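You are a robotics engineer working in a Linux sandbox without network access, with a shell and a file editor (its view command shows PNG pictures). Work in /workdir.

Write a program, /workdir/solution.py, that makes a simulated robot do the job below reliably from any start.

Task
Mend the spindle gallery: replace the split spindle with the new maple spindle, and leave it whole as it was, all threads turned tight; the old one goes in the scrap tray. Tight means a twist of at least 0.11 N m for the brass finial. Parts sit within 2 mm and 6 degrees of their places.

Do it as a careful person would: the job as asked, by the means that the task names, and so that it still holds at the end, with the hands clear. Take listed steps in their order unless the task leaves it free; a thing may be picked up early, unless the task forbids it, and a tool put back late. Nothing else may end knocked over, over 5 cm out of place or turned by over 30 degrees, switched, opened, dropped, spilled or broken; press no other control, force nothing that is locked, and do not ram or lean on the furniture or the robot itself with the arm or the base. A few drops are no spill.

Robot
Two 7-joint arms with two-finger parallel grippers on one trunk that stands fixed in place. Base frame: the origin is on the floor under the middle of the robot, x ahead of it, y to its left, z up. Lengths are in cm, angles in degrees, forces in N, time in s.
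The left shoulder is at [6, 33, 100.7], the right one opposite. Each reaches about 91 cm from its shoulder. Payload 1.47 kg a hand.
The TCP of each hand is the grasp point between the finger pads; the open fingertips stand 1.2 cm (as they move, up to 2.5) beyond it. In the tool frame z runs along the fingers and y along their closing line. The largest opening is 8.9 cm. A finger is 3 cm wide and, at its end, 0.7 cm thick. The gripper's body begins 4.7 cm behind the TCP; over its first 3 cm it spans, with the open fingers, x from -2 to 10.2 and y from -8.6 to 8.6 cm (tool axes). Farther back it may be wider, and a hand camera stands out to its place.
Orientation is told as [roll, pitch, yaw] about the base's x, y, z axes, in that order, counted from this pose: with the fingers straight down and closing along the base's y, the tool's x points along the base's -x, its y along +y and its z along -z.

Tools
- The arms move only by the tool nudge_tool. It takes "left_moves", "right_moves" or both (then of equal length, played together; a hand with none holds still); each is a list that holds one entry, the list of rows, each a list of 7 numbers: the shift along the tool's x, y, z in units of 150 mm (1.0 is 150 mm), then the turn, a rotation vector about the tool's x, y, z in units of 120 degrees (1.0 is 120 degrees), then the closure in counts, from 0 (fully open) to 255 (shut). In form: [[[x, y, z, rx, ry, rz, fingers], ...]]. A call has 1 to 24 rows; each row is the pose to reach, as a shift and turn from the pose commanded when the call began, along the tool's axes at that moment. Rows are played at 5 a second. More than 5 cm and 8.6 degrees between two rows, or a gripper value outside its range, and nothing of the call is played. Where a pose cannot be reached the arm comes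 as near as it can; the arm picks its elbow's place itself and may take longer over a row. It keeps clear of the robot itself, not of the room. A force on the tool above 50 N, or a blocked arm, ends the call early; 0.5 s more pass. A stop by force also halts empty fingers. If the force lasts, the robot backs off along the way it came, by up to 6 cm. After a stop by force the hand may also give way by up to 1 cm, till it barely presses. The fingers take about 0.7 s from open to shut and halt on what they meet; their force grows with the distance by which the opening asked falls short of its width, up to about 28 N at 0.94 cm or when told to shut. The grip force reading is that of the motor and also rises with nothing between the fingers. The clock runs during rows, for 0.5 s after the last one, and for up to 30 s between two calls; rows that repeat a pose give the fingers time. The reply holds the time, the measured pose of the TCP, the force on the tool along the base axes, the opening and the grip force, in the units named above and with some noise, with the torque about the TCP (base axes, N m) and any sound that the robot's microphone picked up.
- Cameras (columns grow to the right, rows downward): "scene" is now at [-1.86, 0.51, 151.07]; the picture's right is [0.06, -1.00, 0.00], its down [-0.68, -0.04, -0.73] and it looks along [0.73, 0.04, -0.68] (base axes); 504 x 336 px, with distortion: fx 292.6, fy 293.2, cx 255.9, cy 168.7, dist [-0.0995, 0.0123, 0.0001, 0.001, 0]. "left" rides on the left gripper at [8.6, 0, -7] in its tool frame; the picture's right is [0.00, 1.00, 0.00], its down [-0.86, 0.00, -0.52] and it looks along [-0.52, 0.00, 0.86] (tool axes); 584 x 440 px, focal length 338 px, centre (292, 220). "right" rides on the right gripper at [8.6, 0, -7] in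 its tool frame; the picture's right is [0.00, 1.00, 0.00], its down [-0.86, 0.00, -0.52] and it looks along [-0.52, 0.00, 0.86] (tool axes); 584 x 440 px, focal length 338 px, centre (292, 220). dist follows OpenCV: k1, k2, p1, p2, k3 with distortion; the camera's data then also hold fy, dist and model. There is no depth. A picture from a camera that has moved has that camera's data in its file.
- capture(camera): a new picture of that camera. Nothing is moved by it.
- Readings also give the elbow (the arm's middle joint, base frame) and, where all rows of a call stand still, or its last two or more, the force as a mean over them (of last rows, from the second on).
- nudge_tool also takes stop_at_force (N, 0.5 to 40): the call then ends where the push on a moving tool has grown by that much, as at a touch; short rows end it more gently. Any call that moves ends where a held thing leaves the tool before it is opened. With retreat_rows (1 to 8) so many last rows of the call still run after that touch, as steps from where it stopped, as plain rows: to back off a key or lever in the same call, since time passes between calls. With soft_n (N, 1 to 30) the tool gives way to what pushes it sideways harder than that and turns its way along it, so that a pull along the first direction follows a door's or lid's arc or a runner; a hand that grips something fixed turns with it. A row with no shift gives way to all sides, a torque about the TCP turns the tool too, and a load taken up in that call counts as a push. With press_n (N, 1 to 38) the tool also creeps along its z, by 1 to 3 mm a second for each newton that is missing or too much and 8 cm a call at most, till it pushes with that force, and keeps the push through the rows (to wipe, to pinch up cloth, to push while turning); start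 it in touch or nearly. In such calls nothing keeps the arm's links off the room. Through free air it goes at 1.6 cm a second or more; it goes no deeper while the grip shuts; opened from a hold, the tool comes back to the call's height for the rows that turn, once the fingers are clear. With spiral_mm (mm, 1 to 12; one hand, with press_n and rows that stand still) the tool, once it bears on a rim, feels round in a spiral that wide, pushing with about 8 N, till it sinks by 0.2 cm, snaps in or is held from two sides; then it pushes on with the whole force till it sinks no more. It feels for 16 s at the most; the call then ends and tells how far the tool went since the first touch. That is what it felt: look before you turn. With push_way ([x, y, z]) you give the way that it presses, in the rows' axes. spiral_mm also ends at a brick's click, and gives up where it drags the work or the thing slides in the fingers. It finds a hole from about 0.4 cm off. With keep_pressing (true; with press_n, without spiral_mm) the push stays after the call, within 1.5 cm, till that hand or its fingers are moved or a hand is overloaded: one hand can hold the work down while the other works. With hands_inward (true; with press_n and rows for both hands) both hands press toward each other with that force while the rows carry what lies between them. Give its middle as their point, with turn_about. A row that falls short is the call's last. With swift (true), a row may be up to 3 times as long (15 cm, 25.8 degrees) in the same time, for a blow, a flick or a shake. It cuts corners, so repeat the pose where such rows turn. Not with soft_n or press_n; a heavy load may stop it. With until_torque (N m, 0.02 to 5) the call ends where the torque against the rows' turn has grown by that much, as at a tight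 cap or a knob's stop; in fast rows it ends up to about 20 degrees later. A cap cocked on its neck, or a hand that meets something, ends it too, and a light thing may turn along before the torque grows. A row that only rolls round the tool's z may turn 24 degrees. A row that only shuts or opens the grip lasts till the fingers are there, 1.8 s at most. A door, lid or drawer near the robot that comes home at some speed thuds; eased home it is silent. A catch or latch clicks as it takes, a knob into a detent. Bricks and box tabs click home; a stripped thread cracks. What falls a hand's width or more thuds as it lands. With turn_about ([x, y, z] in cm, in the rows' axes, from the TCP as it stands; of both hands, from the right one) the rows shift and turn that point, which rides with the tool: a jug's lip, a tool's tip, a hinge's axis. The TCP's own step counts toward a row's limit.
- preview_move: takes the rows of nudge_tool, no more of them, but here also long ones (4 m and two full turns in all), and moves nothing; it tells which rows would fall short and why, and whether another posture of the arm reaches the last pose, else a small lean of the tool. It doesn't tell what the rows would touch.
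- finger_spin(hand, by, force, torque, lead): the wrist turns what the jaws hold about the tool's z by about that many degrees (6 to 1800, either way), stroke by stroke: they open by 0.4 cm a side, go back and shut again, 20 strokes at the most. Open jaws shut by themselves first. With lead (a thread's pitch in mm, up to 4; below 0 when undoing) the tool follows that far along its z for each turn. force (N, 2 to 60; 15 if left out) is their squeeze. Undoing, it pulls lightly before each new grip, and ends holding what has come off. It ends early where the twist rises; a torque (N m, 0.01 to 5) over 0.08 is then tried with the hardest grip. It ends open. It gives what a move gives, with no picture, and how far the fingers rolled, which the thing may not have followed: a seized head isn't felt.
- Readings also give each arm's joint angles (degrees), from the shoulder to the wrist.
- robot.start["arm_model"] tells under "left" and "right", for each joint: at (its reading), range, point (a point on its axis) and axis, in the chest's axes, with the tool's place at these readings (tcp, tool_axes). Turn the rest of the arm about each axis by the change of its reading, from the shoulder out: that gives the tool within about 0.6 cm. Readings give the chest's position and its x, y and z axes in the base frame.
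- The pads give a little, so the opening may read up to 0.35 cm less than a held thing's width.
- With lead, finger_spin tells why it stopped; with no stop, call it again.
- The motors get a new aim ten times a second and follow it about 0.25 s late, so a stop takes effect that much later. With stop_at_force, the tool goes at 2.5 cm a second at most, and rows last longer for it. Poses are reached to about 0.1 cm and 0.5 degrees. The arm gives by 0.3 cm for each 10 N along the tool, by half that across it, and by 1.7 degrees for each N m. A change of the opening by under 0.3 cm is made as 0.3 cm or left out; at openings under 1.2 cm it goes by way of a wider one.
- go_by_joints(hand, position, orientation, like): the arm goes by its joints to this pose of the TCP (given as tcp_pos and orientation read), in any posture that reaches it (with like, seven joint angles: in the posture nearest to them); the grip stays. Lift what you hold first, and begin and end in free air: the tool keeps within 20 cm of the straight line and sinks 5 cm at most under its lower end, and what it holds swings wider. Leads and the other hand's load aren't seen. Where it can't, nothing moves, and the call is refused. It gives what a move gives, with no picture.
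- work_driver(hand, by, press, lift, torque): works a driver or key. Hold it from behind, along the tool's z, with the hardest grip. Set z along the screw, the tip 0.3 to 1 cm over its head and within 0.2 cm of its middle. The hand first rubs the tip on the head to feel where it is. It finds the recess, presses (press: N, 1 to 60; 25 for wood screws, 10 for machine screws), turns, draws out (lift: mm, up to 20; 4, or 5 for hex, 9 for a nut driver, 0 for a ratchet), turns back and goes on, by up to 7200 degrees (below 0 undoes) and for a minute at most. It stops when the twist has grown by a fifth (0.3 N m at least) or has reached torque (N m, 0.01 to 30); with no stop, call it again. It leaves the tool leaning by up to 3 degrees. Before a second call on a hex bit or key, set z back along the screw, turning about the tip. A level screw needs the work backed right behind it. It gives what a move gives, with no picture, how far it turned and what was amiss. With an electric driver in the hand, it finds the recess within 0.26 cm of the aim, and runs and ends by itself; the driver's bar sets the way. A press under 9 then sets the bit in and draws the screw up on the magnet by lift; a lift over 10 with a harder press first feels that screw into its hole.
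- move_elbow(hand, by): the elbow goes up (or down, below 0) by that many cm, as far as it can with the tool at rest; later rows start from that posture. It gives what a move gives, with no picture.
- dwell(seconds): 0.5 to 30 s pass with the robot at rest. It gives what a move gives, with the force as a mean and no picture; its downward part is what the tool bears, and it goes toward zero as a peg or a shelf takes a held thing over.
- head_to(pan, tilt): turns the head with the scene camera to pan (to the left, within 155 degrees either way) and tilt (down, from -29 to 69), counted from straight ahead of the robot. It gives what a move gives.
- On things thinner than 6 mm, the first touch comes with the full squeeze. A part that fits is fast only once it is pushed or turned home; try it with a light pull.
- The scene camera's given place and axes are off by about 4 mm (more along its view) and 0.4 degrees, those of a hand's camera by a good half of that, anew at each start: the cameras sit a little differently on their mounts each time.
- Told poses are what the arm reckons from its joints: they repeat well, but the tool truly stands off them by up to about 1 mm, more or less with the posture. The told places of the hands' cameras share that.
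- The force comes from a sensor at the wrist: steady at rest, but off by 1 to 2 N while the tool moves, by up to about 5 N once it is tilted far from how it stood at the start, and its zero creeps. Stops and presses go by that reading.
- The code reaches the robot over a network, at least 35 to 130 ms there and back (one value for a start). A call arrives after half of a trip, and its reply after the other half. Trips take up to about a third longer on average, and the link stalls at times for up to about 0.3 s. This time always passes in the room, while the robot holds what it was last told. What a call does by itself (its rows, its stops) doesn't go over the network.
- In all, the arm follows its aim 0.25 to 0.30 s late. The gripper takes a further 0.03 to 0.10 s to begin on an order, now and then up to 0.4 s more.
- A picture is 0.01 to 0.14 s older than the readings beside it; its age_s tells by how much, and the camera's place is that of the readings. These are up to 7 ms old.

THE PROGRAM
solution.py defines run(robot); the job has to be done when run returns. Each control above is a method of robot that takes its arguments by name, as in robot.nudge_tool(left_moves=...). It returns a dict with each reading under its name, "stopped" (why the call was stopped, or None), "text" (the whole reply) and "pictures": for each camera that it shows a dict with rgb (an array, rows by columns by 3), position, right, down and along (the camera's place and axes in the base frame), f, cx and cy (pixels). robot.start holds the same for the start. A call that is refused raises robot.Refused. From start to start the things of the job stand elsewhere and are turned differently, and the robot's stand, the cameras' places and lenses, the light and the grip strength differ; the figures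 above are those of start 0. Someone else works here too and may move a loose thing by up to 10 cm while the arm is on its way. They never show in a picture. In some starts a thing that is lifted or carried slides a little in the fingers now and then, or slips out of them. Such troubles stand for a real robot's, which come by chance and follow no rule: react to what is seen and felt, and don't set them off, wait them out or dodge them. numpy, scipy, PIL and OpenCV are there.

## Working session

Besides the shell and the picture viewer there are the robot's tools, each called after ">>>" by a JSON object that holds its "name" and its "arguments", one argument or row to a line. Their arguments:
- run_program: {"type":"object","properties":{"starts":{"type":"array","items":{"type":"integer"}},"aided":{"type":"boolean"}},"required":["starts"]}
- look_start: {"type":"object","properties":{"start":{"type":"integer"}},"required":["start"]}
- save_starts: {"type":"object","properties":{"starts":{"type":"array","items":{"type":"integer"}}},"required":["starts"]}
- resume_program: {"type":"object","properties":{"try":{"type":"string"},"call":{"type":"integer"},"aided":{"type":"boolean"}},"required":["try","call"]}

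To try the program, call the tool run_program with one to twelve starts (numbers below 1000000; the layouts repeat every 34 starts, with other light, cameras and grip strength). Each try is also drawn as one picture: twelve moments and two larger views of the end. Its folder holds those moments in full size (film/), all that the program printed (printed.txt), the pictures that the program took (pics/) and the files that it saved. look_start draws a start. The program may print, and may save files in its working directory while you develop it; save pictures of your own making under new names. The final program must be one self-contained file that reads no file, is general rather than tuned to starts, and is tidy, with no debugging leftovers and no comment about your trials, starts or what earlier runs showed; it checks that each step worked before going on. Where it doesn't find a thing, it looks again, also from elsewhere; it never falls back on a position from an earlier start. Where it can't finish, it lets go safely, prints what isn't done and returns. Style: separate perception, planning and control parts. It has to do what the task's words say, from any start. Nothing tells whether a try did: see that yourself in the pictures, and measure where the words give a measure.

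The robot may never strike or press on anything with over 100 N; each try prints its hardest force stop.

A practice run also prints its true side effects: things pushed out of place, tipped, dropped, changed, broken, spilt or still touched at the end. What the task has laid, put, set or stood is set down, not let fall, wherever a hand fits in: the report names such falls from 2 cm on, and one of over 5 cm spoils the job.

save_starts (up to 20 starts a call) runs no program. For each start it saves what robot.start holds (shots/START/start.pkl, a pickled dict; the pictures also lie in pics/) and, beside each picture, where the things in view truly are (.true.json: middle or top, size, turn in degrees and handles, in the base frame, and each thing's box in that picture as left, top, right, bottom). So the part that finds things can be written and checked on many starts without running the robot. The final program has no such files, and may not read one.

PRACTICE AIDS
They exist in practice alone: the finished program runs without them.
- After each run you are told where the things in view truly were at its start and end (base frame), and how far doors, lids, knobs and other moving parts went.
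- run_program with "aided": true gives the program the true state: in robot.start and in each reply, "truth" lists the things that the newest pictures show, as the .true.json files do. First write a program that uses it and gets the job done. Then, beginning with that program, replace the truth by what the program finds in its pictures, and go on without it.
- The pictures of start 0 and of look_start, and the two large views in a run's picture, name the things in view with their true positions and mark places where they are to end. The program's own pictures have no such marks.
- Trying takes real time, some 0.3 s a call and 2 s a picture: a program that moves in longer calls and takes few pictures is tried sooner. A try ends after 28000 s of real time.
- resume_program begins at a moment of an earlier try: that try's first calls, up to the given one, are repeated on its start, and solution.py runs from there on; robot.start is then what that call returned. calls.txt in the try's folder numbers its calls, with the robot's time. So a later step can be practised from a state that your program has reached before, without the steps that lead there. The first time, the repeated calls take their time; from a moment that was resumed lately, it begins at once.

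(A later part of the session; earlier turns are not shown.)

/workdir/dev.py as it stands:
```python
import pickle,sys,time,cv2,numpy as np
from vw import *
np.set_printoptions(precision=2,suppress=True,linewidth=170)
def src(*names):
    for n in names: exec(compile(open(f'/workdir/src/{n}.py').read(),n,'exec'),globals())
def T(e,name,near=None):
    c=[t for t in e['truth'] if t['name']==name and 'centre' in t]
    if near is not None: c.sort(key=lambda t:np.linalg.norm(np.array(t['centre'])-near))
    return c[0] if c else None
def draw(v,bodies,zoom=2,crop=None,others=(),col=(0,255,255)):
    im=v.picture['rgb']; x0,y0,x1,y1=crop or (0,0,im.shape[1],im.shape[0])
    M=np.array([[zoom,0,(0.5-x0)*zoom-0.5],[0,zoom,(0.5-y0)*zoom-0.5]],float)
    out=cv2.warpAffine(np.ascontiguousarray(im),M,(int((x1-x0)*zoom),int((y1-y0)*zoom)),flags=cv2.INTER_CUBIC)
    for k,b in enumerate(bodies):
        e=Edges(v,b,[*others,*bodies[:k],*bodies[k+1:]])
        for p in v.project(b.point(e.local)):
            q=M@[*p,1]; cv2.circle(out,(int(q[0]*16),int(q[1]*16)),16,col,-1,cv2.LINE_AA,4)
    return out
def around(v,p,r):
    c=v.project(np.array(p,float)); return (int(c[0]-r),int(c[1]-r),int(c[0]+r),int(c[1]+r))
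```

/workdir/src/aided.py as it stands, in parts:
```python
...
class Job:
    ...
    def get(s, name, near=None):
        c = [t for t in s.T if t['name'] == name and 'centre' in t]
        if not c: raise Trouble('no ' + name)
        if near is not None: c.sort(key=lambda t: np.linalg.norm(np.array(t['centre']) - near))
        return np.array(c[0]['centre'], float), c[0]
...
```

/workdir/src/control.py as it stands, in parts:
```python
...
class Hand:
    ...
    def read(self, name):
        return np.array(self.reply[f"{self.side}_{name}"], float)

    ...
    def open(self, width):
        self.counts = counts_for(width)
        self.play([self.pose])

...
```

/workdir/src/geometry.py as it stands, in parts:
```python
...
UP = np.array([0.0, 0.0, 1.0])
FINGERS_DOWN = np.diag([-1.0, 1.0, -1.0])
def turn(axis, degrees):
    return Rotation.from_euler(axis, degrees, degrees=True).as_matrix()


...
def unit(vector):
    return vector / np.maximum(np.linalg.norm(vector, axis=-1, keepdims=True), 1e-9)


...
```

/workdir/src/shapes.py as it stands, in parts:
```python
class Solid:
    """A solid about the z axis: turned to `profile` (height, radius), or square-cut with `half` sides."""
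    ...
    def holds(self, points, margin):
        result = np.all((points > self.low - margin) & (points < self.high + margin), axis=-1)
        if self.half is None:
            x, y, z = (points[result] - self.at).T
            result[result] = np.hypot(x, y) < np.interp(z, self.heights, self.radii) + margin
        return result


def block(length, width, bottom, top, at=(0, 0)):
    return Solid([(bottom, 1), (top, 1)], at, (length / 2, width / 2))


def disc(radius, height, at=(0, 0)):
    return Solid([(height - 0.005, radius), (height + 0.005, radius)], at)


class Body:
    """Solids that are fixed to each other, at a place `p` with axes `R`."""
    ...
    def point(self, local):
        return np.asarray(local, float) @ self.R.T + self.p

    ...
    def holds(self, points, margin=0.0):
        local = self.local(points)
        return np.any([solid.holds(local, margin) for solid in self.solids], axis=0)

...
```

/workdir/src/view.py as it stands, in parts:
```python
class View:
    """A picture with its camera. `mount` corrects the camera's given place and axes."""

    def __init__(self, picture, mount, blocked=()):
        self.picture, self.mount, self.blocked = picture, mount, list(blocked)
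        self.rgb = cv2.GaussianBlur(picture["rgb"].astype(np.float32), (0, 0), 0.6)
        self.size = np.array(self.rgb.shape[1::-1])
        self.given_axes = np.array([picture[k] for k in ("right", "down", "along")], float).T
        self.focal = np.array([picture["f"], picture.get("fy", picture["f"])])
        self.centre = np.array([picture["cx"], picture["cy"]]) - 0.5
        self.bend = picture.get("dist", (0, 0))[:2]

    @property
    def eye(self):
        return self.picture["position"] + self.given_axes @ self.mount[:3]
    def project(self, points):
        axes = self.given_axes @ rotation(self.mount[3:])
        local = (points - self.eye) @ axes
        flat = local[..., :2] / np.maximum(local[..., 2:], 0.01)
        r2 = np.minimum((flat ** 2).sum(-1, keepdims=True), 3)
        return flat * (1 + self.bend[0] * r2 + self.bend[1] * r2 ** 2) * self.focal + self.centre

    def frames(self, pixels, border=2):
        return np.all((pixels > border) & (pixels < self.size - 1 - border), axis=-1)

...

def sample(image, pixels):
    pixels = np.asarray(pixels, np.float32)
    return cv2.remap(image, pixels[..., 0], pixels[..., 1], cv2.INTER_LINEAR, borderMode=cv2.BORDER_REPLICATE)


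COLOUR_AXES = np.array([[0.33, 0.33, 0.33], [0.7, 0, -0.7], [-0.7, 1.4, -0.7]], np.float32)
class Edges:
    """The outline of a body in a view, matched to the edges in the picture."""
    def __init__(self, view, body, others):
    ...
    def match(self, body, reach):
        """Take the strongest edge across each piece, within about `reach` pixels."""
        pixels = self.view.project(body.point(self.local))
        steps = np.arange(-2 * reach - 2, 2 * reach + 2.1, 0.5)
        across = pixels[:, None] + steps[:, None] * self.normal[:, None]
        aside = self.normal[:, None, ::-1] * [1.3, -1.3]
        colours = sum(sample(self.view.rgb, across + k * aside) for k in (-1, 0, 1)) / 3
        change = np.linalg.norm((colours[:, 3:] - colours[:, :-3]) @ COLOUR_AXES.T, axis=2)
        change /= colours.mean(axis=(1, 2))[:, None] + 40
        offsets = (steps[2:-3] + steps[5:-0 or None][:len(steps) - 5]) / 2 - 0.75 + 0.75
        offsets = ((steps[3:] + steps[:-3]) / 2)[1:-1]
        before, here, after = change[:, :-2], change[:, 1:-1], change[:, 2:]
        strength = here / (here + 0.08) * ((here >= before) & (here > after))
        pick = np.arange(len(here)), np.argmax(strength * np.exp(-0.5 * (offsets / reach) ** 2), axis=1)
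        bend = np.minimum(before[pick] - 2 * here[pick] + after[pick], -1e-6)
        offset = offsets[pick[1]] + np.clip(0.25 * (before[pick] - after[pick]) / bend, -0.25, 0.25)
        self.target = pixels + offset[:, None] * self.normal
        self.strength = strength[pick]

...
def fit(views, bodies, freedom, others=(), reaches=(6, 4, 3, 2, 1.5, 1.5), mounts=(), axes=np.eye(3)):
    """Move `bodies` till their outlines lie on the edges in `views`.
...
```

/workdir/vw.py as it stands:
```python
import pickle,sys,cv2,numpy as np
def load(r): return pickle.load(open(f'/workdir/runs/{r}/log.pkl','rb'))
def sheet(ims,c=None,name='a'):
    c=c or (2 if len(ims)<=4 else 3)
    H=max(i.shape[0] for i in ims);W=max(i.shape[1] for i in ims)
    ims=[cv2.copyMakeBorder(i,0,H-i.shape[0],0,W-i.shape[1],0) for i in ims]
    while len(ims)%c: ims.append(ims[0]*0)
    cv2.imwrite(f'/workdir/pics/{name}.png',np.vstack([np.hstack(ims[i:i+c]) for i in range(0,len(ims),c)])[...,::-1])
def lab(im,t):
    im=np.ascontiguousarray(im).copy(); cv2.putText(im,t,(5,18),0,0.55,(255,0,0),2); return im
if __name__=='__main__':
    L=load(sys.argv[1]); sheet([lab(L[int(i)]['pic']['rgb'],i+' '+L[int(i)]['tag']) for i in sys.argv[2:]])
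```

>>> {"name": "run_program", "arguments": {
  "starts": [2],
  "aided": true
}}

```text
start 2: the program ran to its end; ended at 165 s after 104 calls; force stops 0; side effects: rail finial2 is still touched; picture: runs/025_start2/film.png
truly, at the start (base frame, cm): maple spindle middle [55.0, 19.5, 86.1], turned -90.0 degrees; new maple spindle middle [52.0, 34.5, 85.1], turned -90.0 degrees; maple spindle middle [55.0, 11.0, 86.1], turned -90.0 degrees; maple spindle middle [55.0, 6.7, 86.1], turned -90.0 degrees; maple spindle middle [55.0, 2.5, 86.1], turned -90.0 degrees; gallery rail middle [55.0, 11.0, 90.3], turned -90.0 degrees; brass finial middle [55.0, 23.8, 92.7], turned -90.0 degrees; brass finial middle [55.0, -1.8, 92.7], turned -90.0 degrees; split spindle middle [55.0, 15.2, 86.1], turned -90.0 degrees; scrap tray top [52.0, -13.5, 80.4], turned -90.0 degrees; gallery base middle [55.0, 11.0, 86.3], turned -90.0 degrees; lid middle [70.5, -15.5, 99.3], turned -110.0 degrees; scrap tray middle [52.0, -13.5, 81.2], turned -90.0 degrees
truly, at the end (base frame, cm): maple spindle middle [55.0, 19.5, 86.1], turned -90.0 degrees; new maple spindle middle [52.0, 34.5, 85.1], turned -90.0 degrees; maple spindle middle [55.0, 11.0, 86.1], turned -90.0 degrees; maple spindle middle [55.0, 6.7, 86.1], turned -90.0 degrees; maple spindle middle [55.0, 2.4, 86.1], turned -90.0 degrees; gallery rail middle [55.0, 11.0, 90.3], turned -90.0 degrees; brass finial middle [55.0, 23.8, 92.7], turned -90.0 degrees; brass finial middle [45.0, 6.3, 104.0], turned 177.0 degrees; split spindle middle [55.0, 15.2, 86.1], turned -90.0 degrees; scrap tray top [52.0, -13.5, 80.4], turned -90.0 degrees; gallery base middle [55.0, 11.0, 86.2], turned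 -90.0 degrees; scrap tray middle [52.0, -13.5, 81.2], turned -90.0 degrees; lid middle [70.5, -15.5, 99.3], turned -110.0 degrees; raw test board middle [68.5, 2.5, 80.7], turned -88.0 degrees; sanding block middle [68.5, 21.0, 81.5], turned -82.0 degrees; honey dye bottle middle [70.5, -15.5, 89.9], turned -110.0 degrees
```

```bash
cd /workdir; cat > z.py <<'E'
from dev import *
src('geometry','shapes','view'); from dev import *
L=load('025_start2')
def ortho(e,U,V,ur,vr,s,grid):
    v=View(e['pic'],np.zeros(6)); (p,R),w=e['other']
    u,vv=np.meshgrid(np.arange(*ur,1/s),np.arange(*vr,1/s))
    P=p+u[...,None]*R[:,U]+vv[...,None]*R[:,V]
    im=sample(e['pic']['rgb'],v.project(P)); im=(255*(im/255)**0.6).astype(np.uint8)
    for a in np.arange(np.ceil(ur[0]/grid)*grid,ur[1],grid):
        x=int((a-ur[0])*s); im[:,x]=im[:,x]//2+np.array([0,100,127],np.uint8); cv2.putText(im,'%g'%round(a,2),(x,12),0,0.4,(255,0,0))
    for a in np.arange(np.ceil(vr[0]/grid)*grid,vr[1],grid):
        y=int((a-vr[0])*s); im[y]=im[y]//2+np.array([0,100,127],np.uint8); cv2.putText(im,'%g'%round(a,2),(0,y),0,0.4,(255,0,0))
    cv2.putText(im,'w %.2f'%w,(250,40),0,0.7,(255,0,0),2)
    return im
ims=[ortho(L[i],1,2,(-10,10),(-14,4),30,2) for i in (1,3,4,6)]+[ortho(L[7],0,2,(-7,13),(-14,4),30,2),ortho(L[9],1,2,(-2,2),(-0.8,3.4),140,0.5)]
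sheet(ims)
print([ (e['tag'],e.get('tcp_pos')) for e in L]); print(L[9]['other'],T(L[9],'brass finial',[45,6,104]))
E
python3 z.py
```

```text
[('scene', None), ('w', [45.2, 4.04, 117.01]), ('w', [45.2, 4.04, 117.01]), ('w', [45.2, 4.04, 117.01]), ('w', [45.2, 4.04, 117.01]), ('w', [45.2, 4.04, 117.01]), ('w', [45.2, 4.04, 117.01]), ('roll', [45.2, 4.04, 117.01]), ('finial', [45.16, 9.98, 111.89]), ('finial', [45.14, 11.02, 109.47])]
((array([ 45.04,   4.98, 104.05]), array([[-0.,  1.,  0.],
       [ 0., -0.,  1.],
       [ 1.,  0., -0.]])), 2.28) {'name': 'brass finial', 'centre': [45.0, 6.3, 104.0], 'size': [2.3, 2.3, 3.5], 'yaw': 177.0, 'tilt': 90, 'foot_top_z': [102.7, 105.3]}
```

View /workdir/pics/a.png

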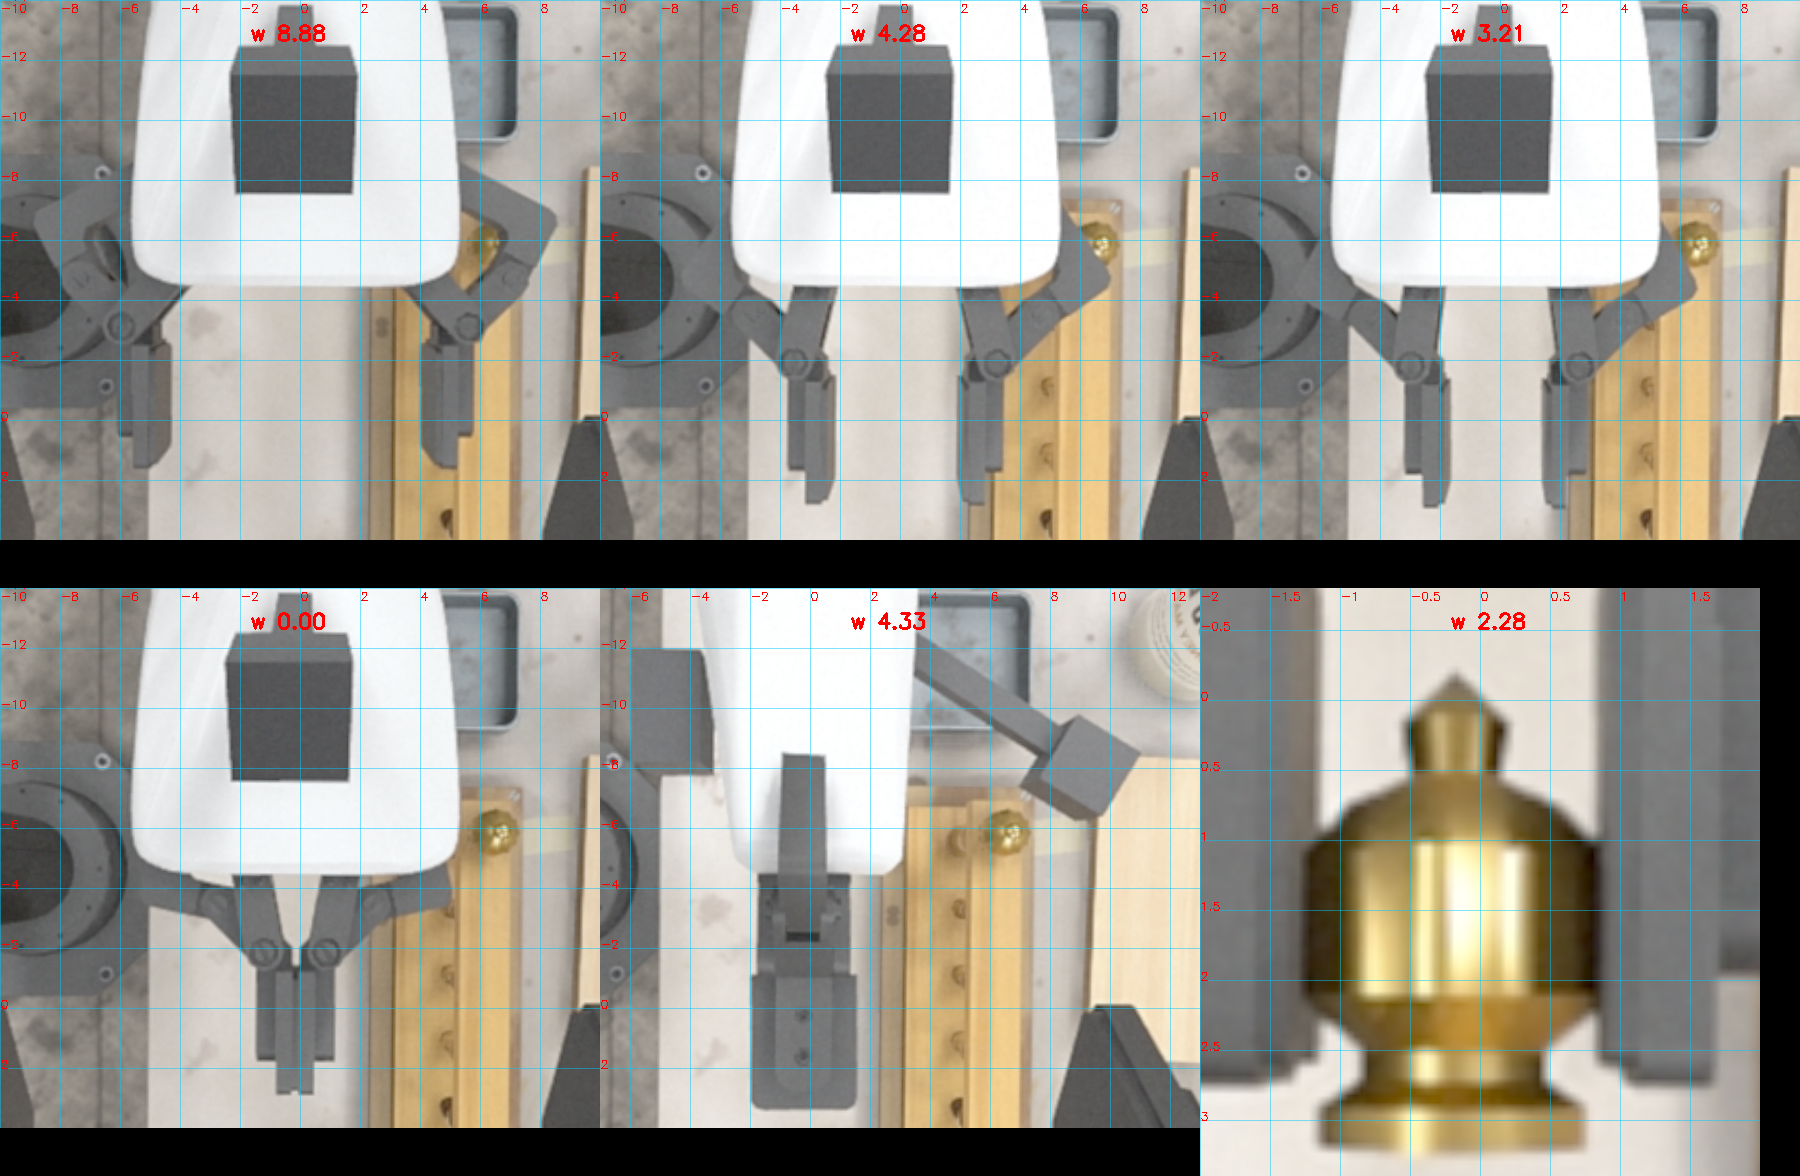

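```bash
cd /workdir; cat > z.py <<'E'
from dev import *
import json
src('geometry','shapes','view'); from dev import *
def ortho(v,p,U,V,ur,vr,s,grid,g=0.7):
    u,vv=np.meshgrid(np.arange(*ur,1/s),np.arange(*vr,1/s))
    P=np.array(p)+u[...,None]*np.array(U)+vv[...,None]*np.array(V)
    im=sample(v.picture['rgb'],v.project(P)); im=(255*(im/255)**g).astype(np.uint8)
    for a in np.arange(np.ceil(ur[0]/grid)*grid,ur[1],grid):
        x=int((a-ur[0])*s); im[:,x]=im[:,x]//2+np.array([0,100,127],np.uint8); cv2.putText(im,'%g'%round(a,2),(x,12),0,0.4,(255,0,0))
    for a in np.arange(np.ceil(vr[0]/grid)*grid,vr[1],grid):
        y=int((a-vr[0])*s); im[y]=im[y]//2+np.array([0,100,127],np.uint8); cv2.putText(im,'%g'%round(a,2),(0,y),0,0.4,(255,0,0))
    return im
L=load('022_start11'); e=L[29]; t=T(e,'split spindle'); print(t)
v=View(e['pic'],np.zeros(6)); print(v.project(np.array(t['centre'])), v.eye)
ims=[]
for a in (-10,):
    U=turn('z',a)@[1,0,0]; ims.append(ortho(v,t['centre'],U,np.cross(UP,U),(-5,5),(-1.5,1.5),150,0.5))
pic=json.load(open('runs/013_start2/pics/326_left.json')); print(pic)
sheet(ims+[cv2.resize(cv2.imread('runs/013_start2/pics/326_left.png')[...,::-1],None,fx=1.5,fy=1.5)],1)
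E
python3 z.py
```

```text
{'name': 'split spindle', 'centre': [52.7, -12.7, 81.0], 'size': [1.3, 1.3, 8.8], 'yaw': -101.0, 'tilt': 90, 'foot_top_z': [80.2, 81.8]}
[275.24 338.62] [ 48.07 -12.93 103.63]
{'position': [48.46, -12.02, 94.74], 'right': [-0.1709, -0.9853, -0.005], 'down': [-0.8468, 0.1495, -0.5104], 'along': [0.5037, -0.083, -0.8599], 'f': 338.5, 'cx': 292.0, 'cy': 220.0, 'age_s': 0.033}
```

View /workdir/pics/a.png

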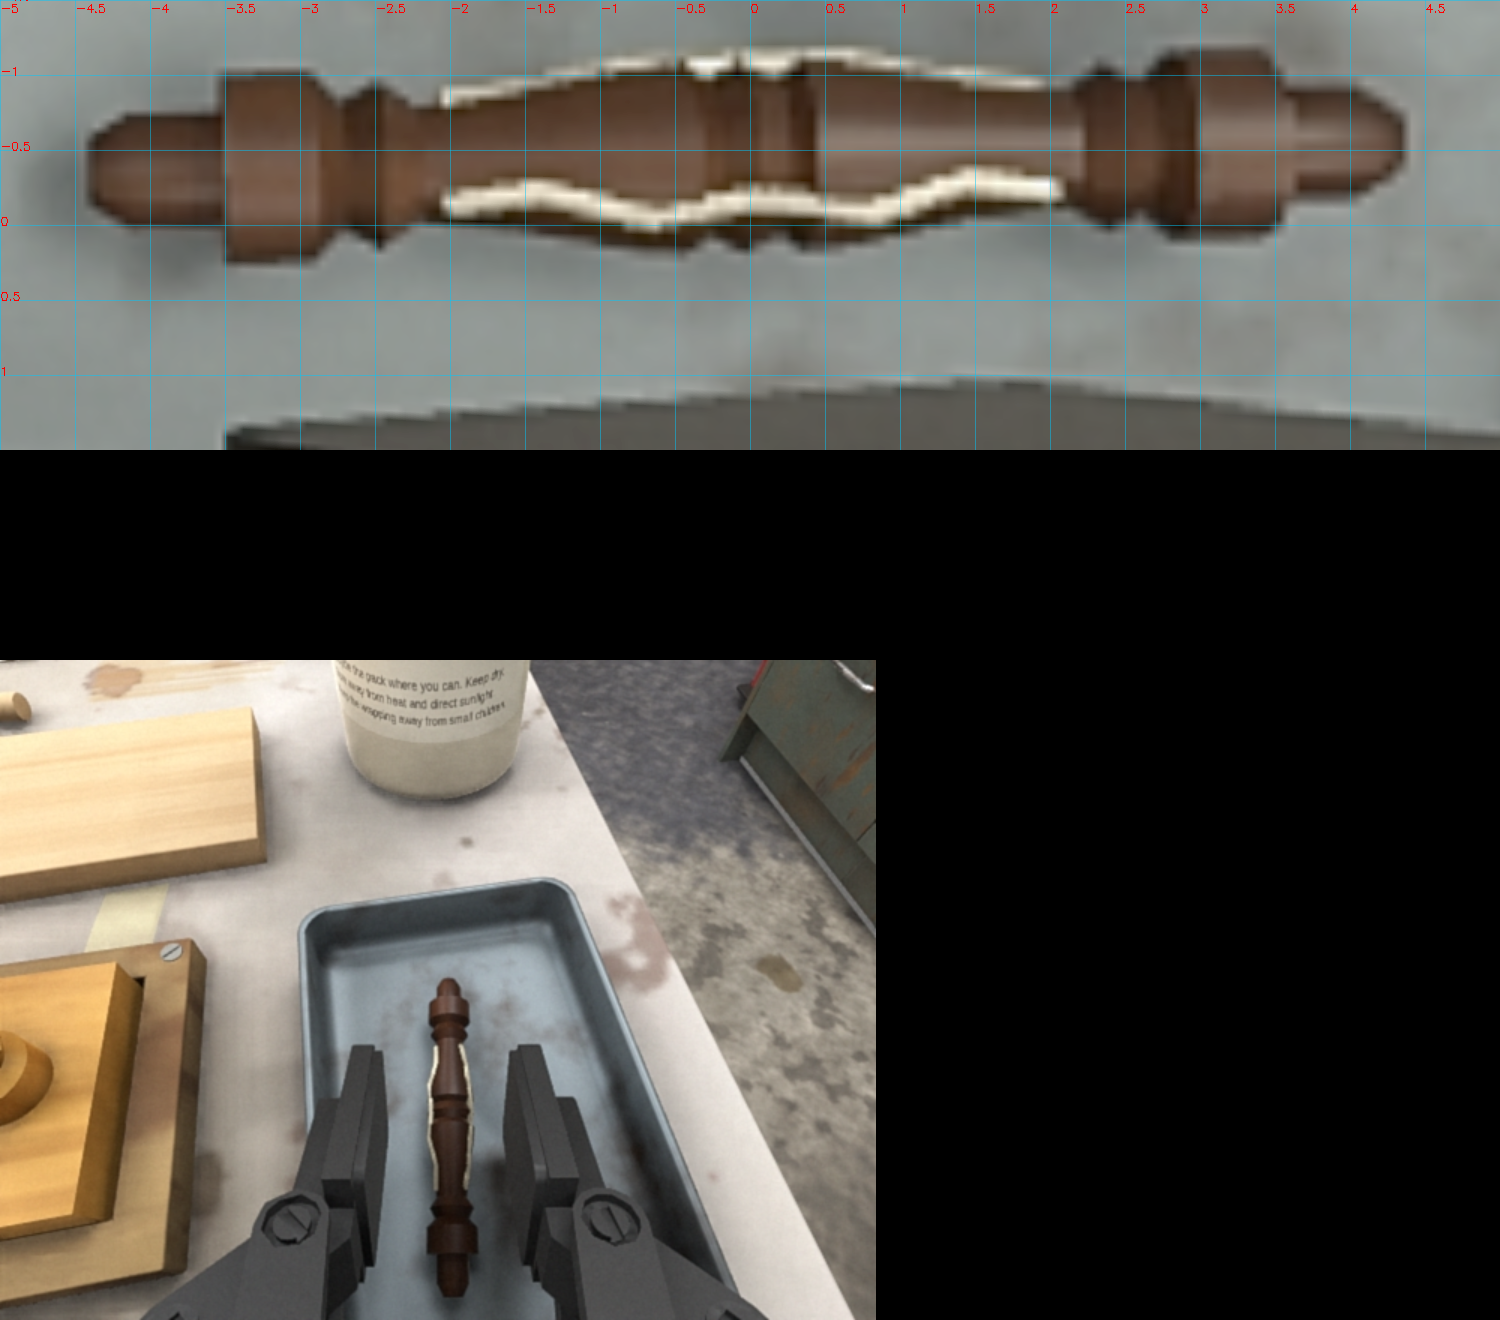

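```bash
cd /workdir; cat > src/parts.py <<'E'


def mirrored(profile):
    return [(-z, r) for z, r in profile[:0:-1]] + profile


STUD_X, SOCKET_X = 12.8, (-8.5, -4.25, 0.0, 4.25, 8.5)
D = dict(pl=32.6, pw=9.6, ph=1.2, bl=30.0, bw=7.0, bh=2.6, post=1.2, stud=0.3, studh=11.9, hs=5.0, hh=1.6, hole=0.42, tl=15.0, tw=9.0, th=2.5)
def build(D):
    global PLINTH, BASE, RAIL, FINIAL, SPINDLE, HOLDER, TRAY
    PLINTH = Body([block(D['pl'], D['pw'], 0, D['ph'])])
    r = D['post']
    POST = [(2.6, r), (3.2, r), (3.8, 0.7), (6.1, 1.1), (8.4, 0.7), (9.0, r), (9.6, r)]
    BASE = Body([block(D['bl'], D['bw'], 0.6, D['bh'])] + [Solid(POST, (x, 0)) for x in (-STUD_X, STUD_X)]
                + [Solid([(9.6, D['stud']), (D['studh'] - 0.1, D['stud']), (D['studh'], D['stud'] - 0.08)], (x, 0)) for x in (-STUD_X, STUD_X)])
    RAIL = Body([block(29.2, 2.6, -0.7, 0.7)] + [disc(D['hole'], 0.7, (x, 0)) for x in (-STUD_X, STUD_X)])
    FINIAL = Body([Solid([(z - 1.6, r) for z, r in [(0, 0.97), (0.28, 0.97), (0.46, 0.67), (0.73, 0.67), (1.07, 1.12), (2.2, 1.12), (2.43, 0.92), (2.63, 0.56), (2.76, 0.3), (3.15, 0.38), (3.5, 0.02)]])])
    SPINDLE = Body([Solid(mirrored([(0, 0.6), (0.5, 0.62), (2.2, 0.4), (2.46, 0.55), (2.68, 0.45), (2.92, 0.65), (3.5, 0.65), (3.51, 0.37), (4.15, 0.37), (4.4, 0.22)]))])
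    HOLDER = Body([block(D['hs'], D['hs'], 0, D['hh'])])
    TRAY = Body([block(D['tl'], D['tw'], 0, D['th'])])
build(D)


def tip_reach(width):
    return float(np.interp(width, [3.2, 4.3, 6.5, 8.9], [2.52, 2.42, 2.0, 1.25]))


def finger_shapes(width):
    inner, tip = width / 2, tip_reach(width)
    return Body([block(3.3, thick + 0.3, tip - back, tip - front, (0, side * (inner + thick / 2)))
                 for side in (-1, 1)
                 for thick, back, front in ((0.7, 1.1, -0.15), (1.4, 4, 0.95), (2.0, 7.5, 3.7))]
                + [block(1.8, 2.6, tip - 8, tip - 4.6, (0, side * (inner + 2.8))) for side in (-1, 1)])
E
cat >> dev.py <<'E'
RUNS=['021_start1','021_start2','021_start3']+['022_start%d'%k for k in (0,1,3,4,5,6,7,8,9,10,11,12)]
def tool(e): return np.array(e['tcp_pos']), turn('xyz',e['orientation'])@FINGERS_DOWN
def mkview(e,mount):
    if e['cam']=='scene': return View(e['pic'],mount)
    return View(e['pic'],mount,[finger_shapes(e['width']).at(*tool(e))])
def gallery(G):
    Z=turn('z',90); g=np.array([G[0],G[1],80.0])
    P=lambda x,z: g+Z@[x,0,z]
    return dict(plinth=PLINTH.at(g,Z),base=BASE.at(g,Z),rail=RAIL.at(P(0,10.3),Z),f0=FINIAL.at(P(-12.8,12.6),Z),f1=FINIAL.at(P(12.8,12.6),Z),
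      **{'s%d'%k:SPINDLE.at(P(x,6.1),Z) for k,x in enumerate(SOCKET_X)},holder=HOLDER.at(g+[-3,23.5,0],Z),spare=SPINDLE.at(g+[-3,23.5,5.1],Z),tray=TRAY.at(g+[-3,-24.5,0]))
E
cat > z.py <<'E'
from dev import *
src('geometry','shapes','view','parts'); from dev import *
L=load('022_start11'); G=T(L[0],'gallery rail')['centre']; W=gallery(G)
m=np.zeros(6); V=[mkview(L[i],m) for i in (1,2,3,4)]
t=time.time()
names=['rail','f0','base']
B,s=fit(V,[W[n] for n in names],(0.01,0.01,0.01,0,0,0.01),[b for n,b in W.items() if n not in names],mounts=[m],reaches=(6,4,3,2,1.5,1.5))
print(time.time()-t,m,s)
sheet([draw(v,list(W.values()),1.5) for v in V])
E
python3 z.py
```

```text
0.4642808437347412 [ 0.19  0.02 -0.26  0.07  0.39  0.07] [0.82 0.69 0.75]
```

View /workdir/pics/a.png

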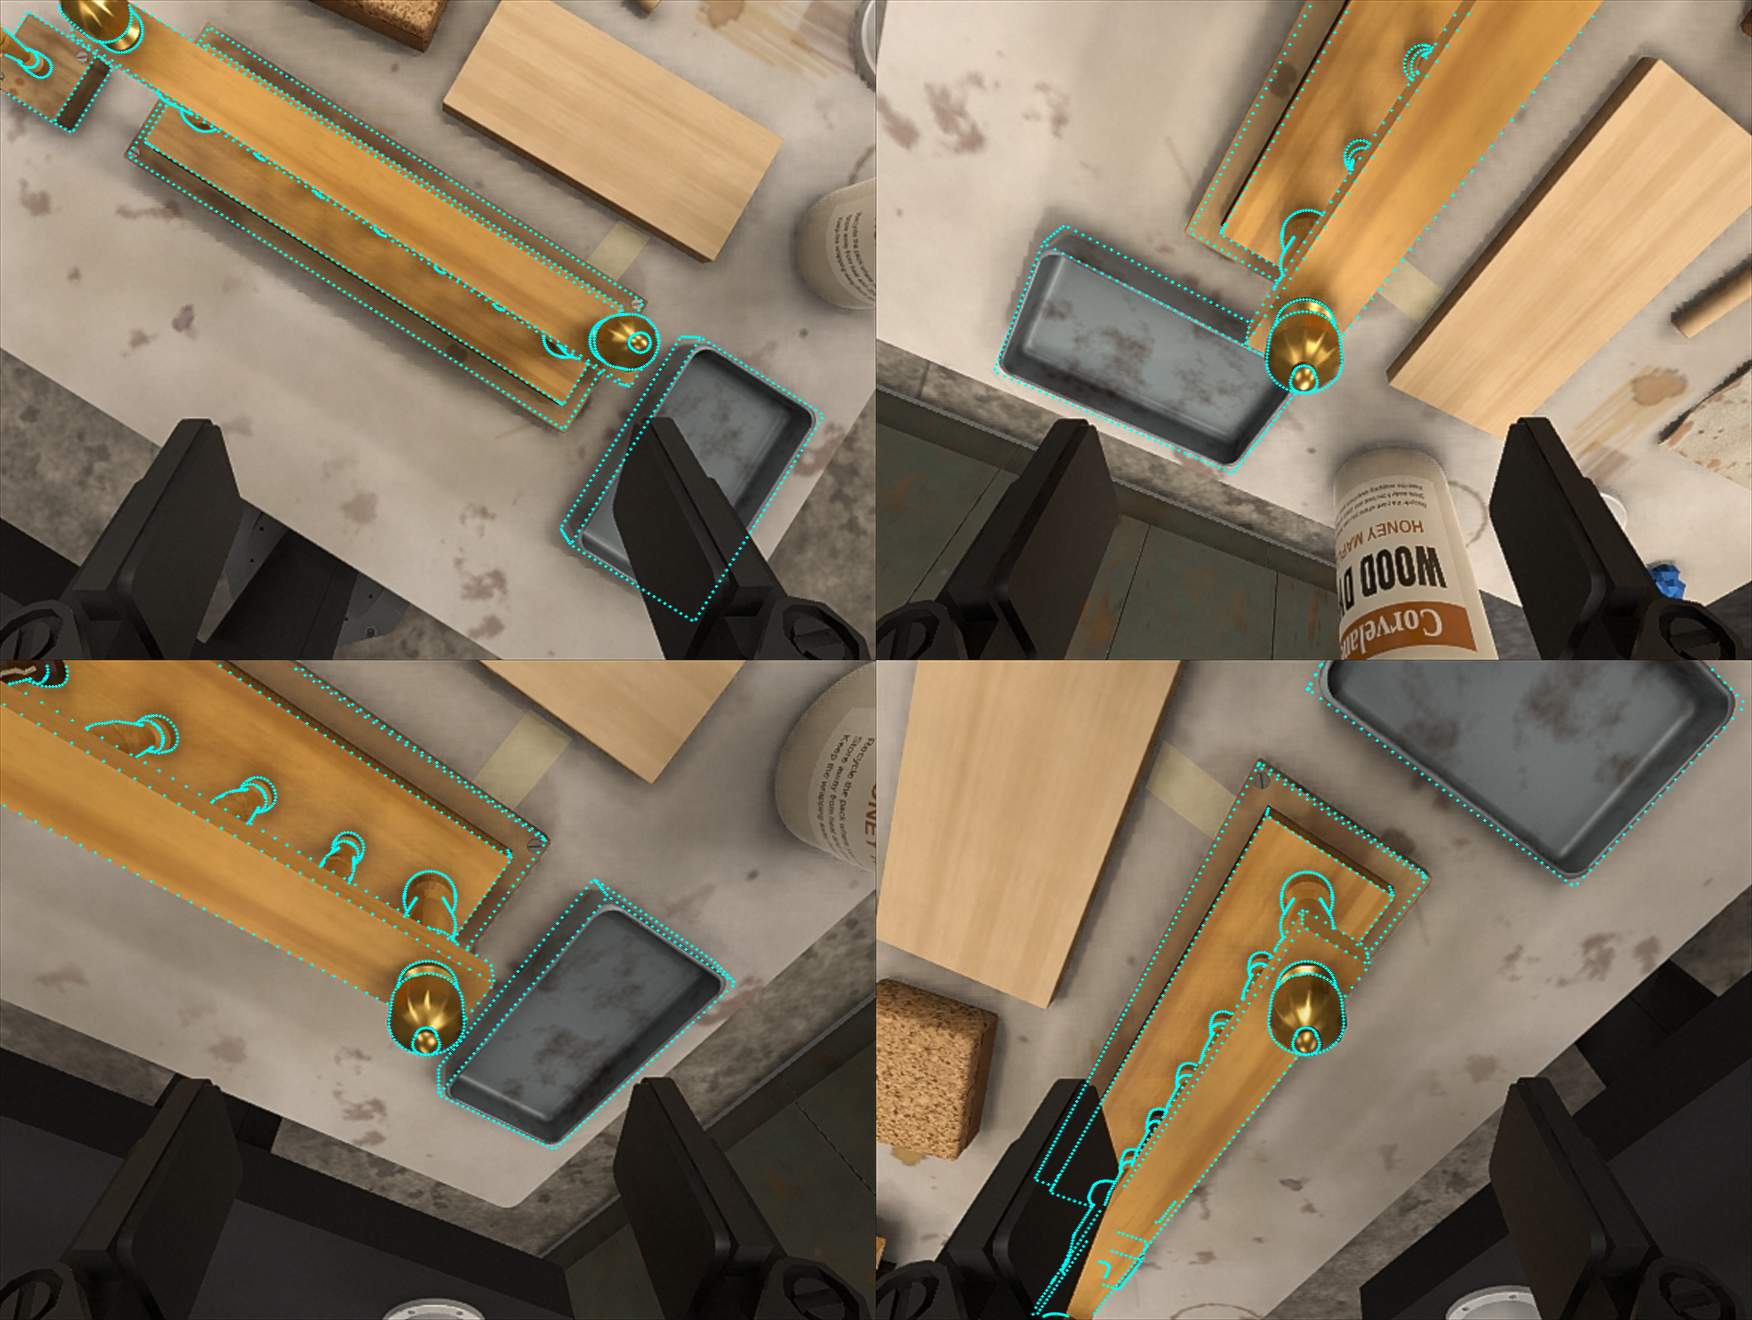

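```bash
cd /workdir; python3 - <<'E'
s=open('src/view.py').read()
s=s.replace('''    def __init__(self, picture, mount, blocked=()):
        self.picture, self.mount, self.blocked = picture, mount, list(blocked)
''','''    def __init__(self, picture, mount, fingers=None):
        self.picture, self.mount = picture, mount
''')
s=s.replace('''        self.bend = picture.get("dist", (0, 0))[:2]
''','''        self.bend = picture.get("dist", (0, 0))[:2]
        self.clear = 1 - self.cover([fingers] if fingers else [], 3)
        self.clear[:2] = self.clear[-2:] = self.clear[:, :2] = self.clear[:, -2:] = 0
''')
a=s.index('    def frames('); b=s.index('def sample(')
s=s[:a]+'''    def cover(self, bodies, margin=0):
        """The mask of the pixels that `bodies` cover."""
        mask = np.zeros(self.rgb.shape[:2], np.uint8)
        for body in bodies:
            for solid in body.solids:
                rings = np.clip(self.project(body.point(solid.rings)), -3000, 3000).round().astype(np.int32)
                for pair in zip(rings, rings[1:]):
                    cv2.fillConvexPoly(mask, cv2.convexHull(np.concatenate(pair)), 1)
        return cv2.dilate(mask, np.ones((2 * margin + 1,) * 2, np.uint8))

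    def sees(self, points, bodies):
        """Which of `points` are in the picture and hidden neither by `bodies` nor by the fingers."""
        columns, rows = np.clip(self.project(points), 0, self.size - 1).round().astype(int).T
        seen = self.clear[rows, columns] > 0
        steps = np.r_[0.06, np.arange(0.15, 3, 0.15), np.arange(3, 10, 0.35), np.arange(10, 26, 0.8)]
        sight = self.eye - points[seen]
        steps = np.minimum(steps, np.linalg.norm(sight, axis=1, keepdims=True))
        path = points[seen, None] + unit(sight)[:, None] * steps[..., None]
        hidden = np.zeros(len(path), bool)
        for body in bodies:
            hidden[~hidden] = body.holds(path[~hidden]).any(axis=1)
        seen[seen] = ~hidden
        return seen


'''+s[b:]
s=s.replace('''        offsets = (steps[2:-3] + steps[5:-0 or None][:len(steps) - 5]) / 2 - 0.75 + 0.75
''','')
open('src/view.py','w').write(s)
s=open('dev.py').read()
s=s.replace("[finger_shapes(e['width']).at(*tool(e))]","finger_shapes(e['width']).at(*tool(e))")
open('dev.py','w').write(s)
s=open('src/parts.py').read()
s=s.replace("TRAY = Body([block(D['tl'], D['tw'], 0, D['th'])])","TRAY = Body([Solid([(0, D['tt']), (D['th'], 1)], half=(D['tl'] / 2, D['tw'] / 2))])").replace("th=2.5)","th=2.5, tt=0.85)").replace("pl=32.6, pw=9.6","pl=33.0, pw=10.0")
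open('src/parts.py','w').write(s)
E
cat > z.py <<'E'
from dev import *
src('geometry','shapes','view','parts'); from dev import *
import dev
data=[]
for r in RUNS[::2]:
    L=load(r); G=T(L[0],'gallery rail')['centre']; W=gallery(G)
    m=np.zeros(6); V=[mkview(L[i],m) for i in (1,2,3,4)]
    names=['rail','f0','base']
    B,s=fit(V,[W[n] for n in names],(0.01,0.01,0.01,0,0,0.01),[b for n,b in W.items() if n not in names],mounts=[m])
    m2=np.zeros(6); V2=[mkview(e,m2) for e in L if e['cam']=='left' and e['tag'] in('overview','survey')]
    names=['rail','f1','base']
    if V2: B,s2=fit(V2,[W[n] for n in names],(0.1,0.1,0.01,0,0,0.1),[b for n,b in W.items() if n not in names],mounts=[m2])
    print(r,m,s,m2,s2)
    data.append((G,V+V2))
def score(name):
    tot=0;n=0
    for G,V in data:
        W=gallery(G)
        for v in V:
            e=Edges(v,W[name],[b for k,b in W.items() if k!=name and k in('rail','base','f0','f1','plinth','spare')])
            if not len(e.local): continue
            p=v.project(W[name].point(e.local))[:,None]
            c=np.linalg.norm((sample(v.rgb,p+0.7*e.normal[:,None])-sample(v.rgb,p-0.7*e.normal[:,None]))[:,0]@COLOUR_AXES.T,axis=1)
            tot+=(np.sqrt(c)*e.length).sum(); n+=e.length.sum()
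    return tot/n
for name,key in [('plinth','pl'),('plinth','pw'),('plinth','ph'),('base','bl'),('base','bw'),('base','bh'),('holder','hs'),('holder','hh'),('tray','tl'),('tray','tw'),('tray','th')]:
    v0=D[key]; out=[]
    ds=np.arange(-0.4,0.41,0.1)
    for d in ds:
        D[key]=v0+d; build(D); out.append(score(name))
    D[key]=round(v0+ds[np.argmax(out)],2); build(D); print(key,D[key],np.array(out))
E
time python3 z.py
```

```text
021_start1 [ 0.05  0.17 -0.05  0.21 -0.08 -0.16] [0.73 0.66 0.85] [ 0.34  0.02  0.1   0.11 -0.07  0.19] [0.76 0.72 0.82]
021_start3 [ 0.32  0.25 -0.2   0.32 -0.14  0.18] [0.83 0.69 0.87] [-0.25  0.05  0.12  0.06 -0.07  0.12] [0.78 0.72 0.88]
022_start1 [ 0.08  0.13 -0.06  0.09 -0.14 -0.18] [0.74 0.67 0.86] [ 0.38  0.03  0.09  0.18 -0.16  0.2 ] [0.76 0.7  0.82]
022_start4 [ 0.01  0.04  0.16 -0.14 -0.03 -0.08] [0.75 0.67 0.77] [-0.05  0.09  0.38  0.03 -0.02  0.07] [0.81 0.73 0.89]
022_start6 [-0.17 -0.16 -0.05  0.05  0.24  0.09] [0.83 0.67 0.85] [ 0.02  0.12  0.62  0.2  -0.18 -0.11] [0.8  0.73 0.86]
022_start8 [-0.24  0.    0.48 -0.01 -0.03  0.02] [0.77 0.53 0.79] [-0.15  0.02 -0.04  0.15 -0.16 -0.05] [0.74 0.64 0.86]
022_start10 [ 0.11  0.25  0.23  0.46 -0.25 -0.07] [0.74 0.62 0.78] [-0.08  0.19  0.3   0.23 -0.18  0.04] [0.81 0.73 0.85]
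022_start12 [-0.15  0.37  0.24  0.15  0.09  0.2 ] [0.74 0.54 0.73] [ 0.18  0.13 -0.31 -0.08  0.08 -0.04] [0.82 0.72 0.87]
pl 33.1 [3.61 3.68 3.71 3.73 3.77 3.77 3.72 3.62 3.53]
pw 10.0 [2.6  2.8  3.17 3.61 3.77 3.64 3.37 3.01 2.64]
ph 1.3 [3.33 3.46 3.59 3.7  3.77 3.78 3.72 3.59 3.42]
bl 30.0 [4.41 4.5  4.59 4.66 4.69 4.68 4.6  4.5  4.42]
bw 7.0 [2.72 2.95 3.47 4.26 4.69 4.34 3.66 3.41 3.18]
bh 2.7 [4.21 4.39 4.56 4.67 4.69 4.75 4.59 4.37 4.12]
hs 5.0 [2.76 3.12 3.51 3.85 4.1  3.97 3.56 3.06 2.6 ]
hh 1.4 [3.84 4.09 4.26 4.26 4.1  3.82 3.56 3.39 3.28]
tl 14.6 [3.95 3.82 3.7  3.78 3.65 3.37 3.15 3.03 2.96]
tw 8.6 [4.19 4.08 4.01 4.05 3.95 3.65 3.29 3.01 2.86]
th 2.3 [3.43 3.94 4.36 4.34 4.19 4.02 3.7  3.37 2.96]
real	0m44.176s
user	0m43.862s
sys	0m0.464s
```

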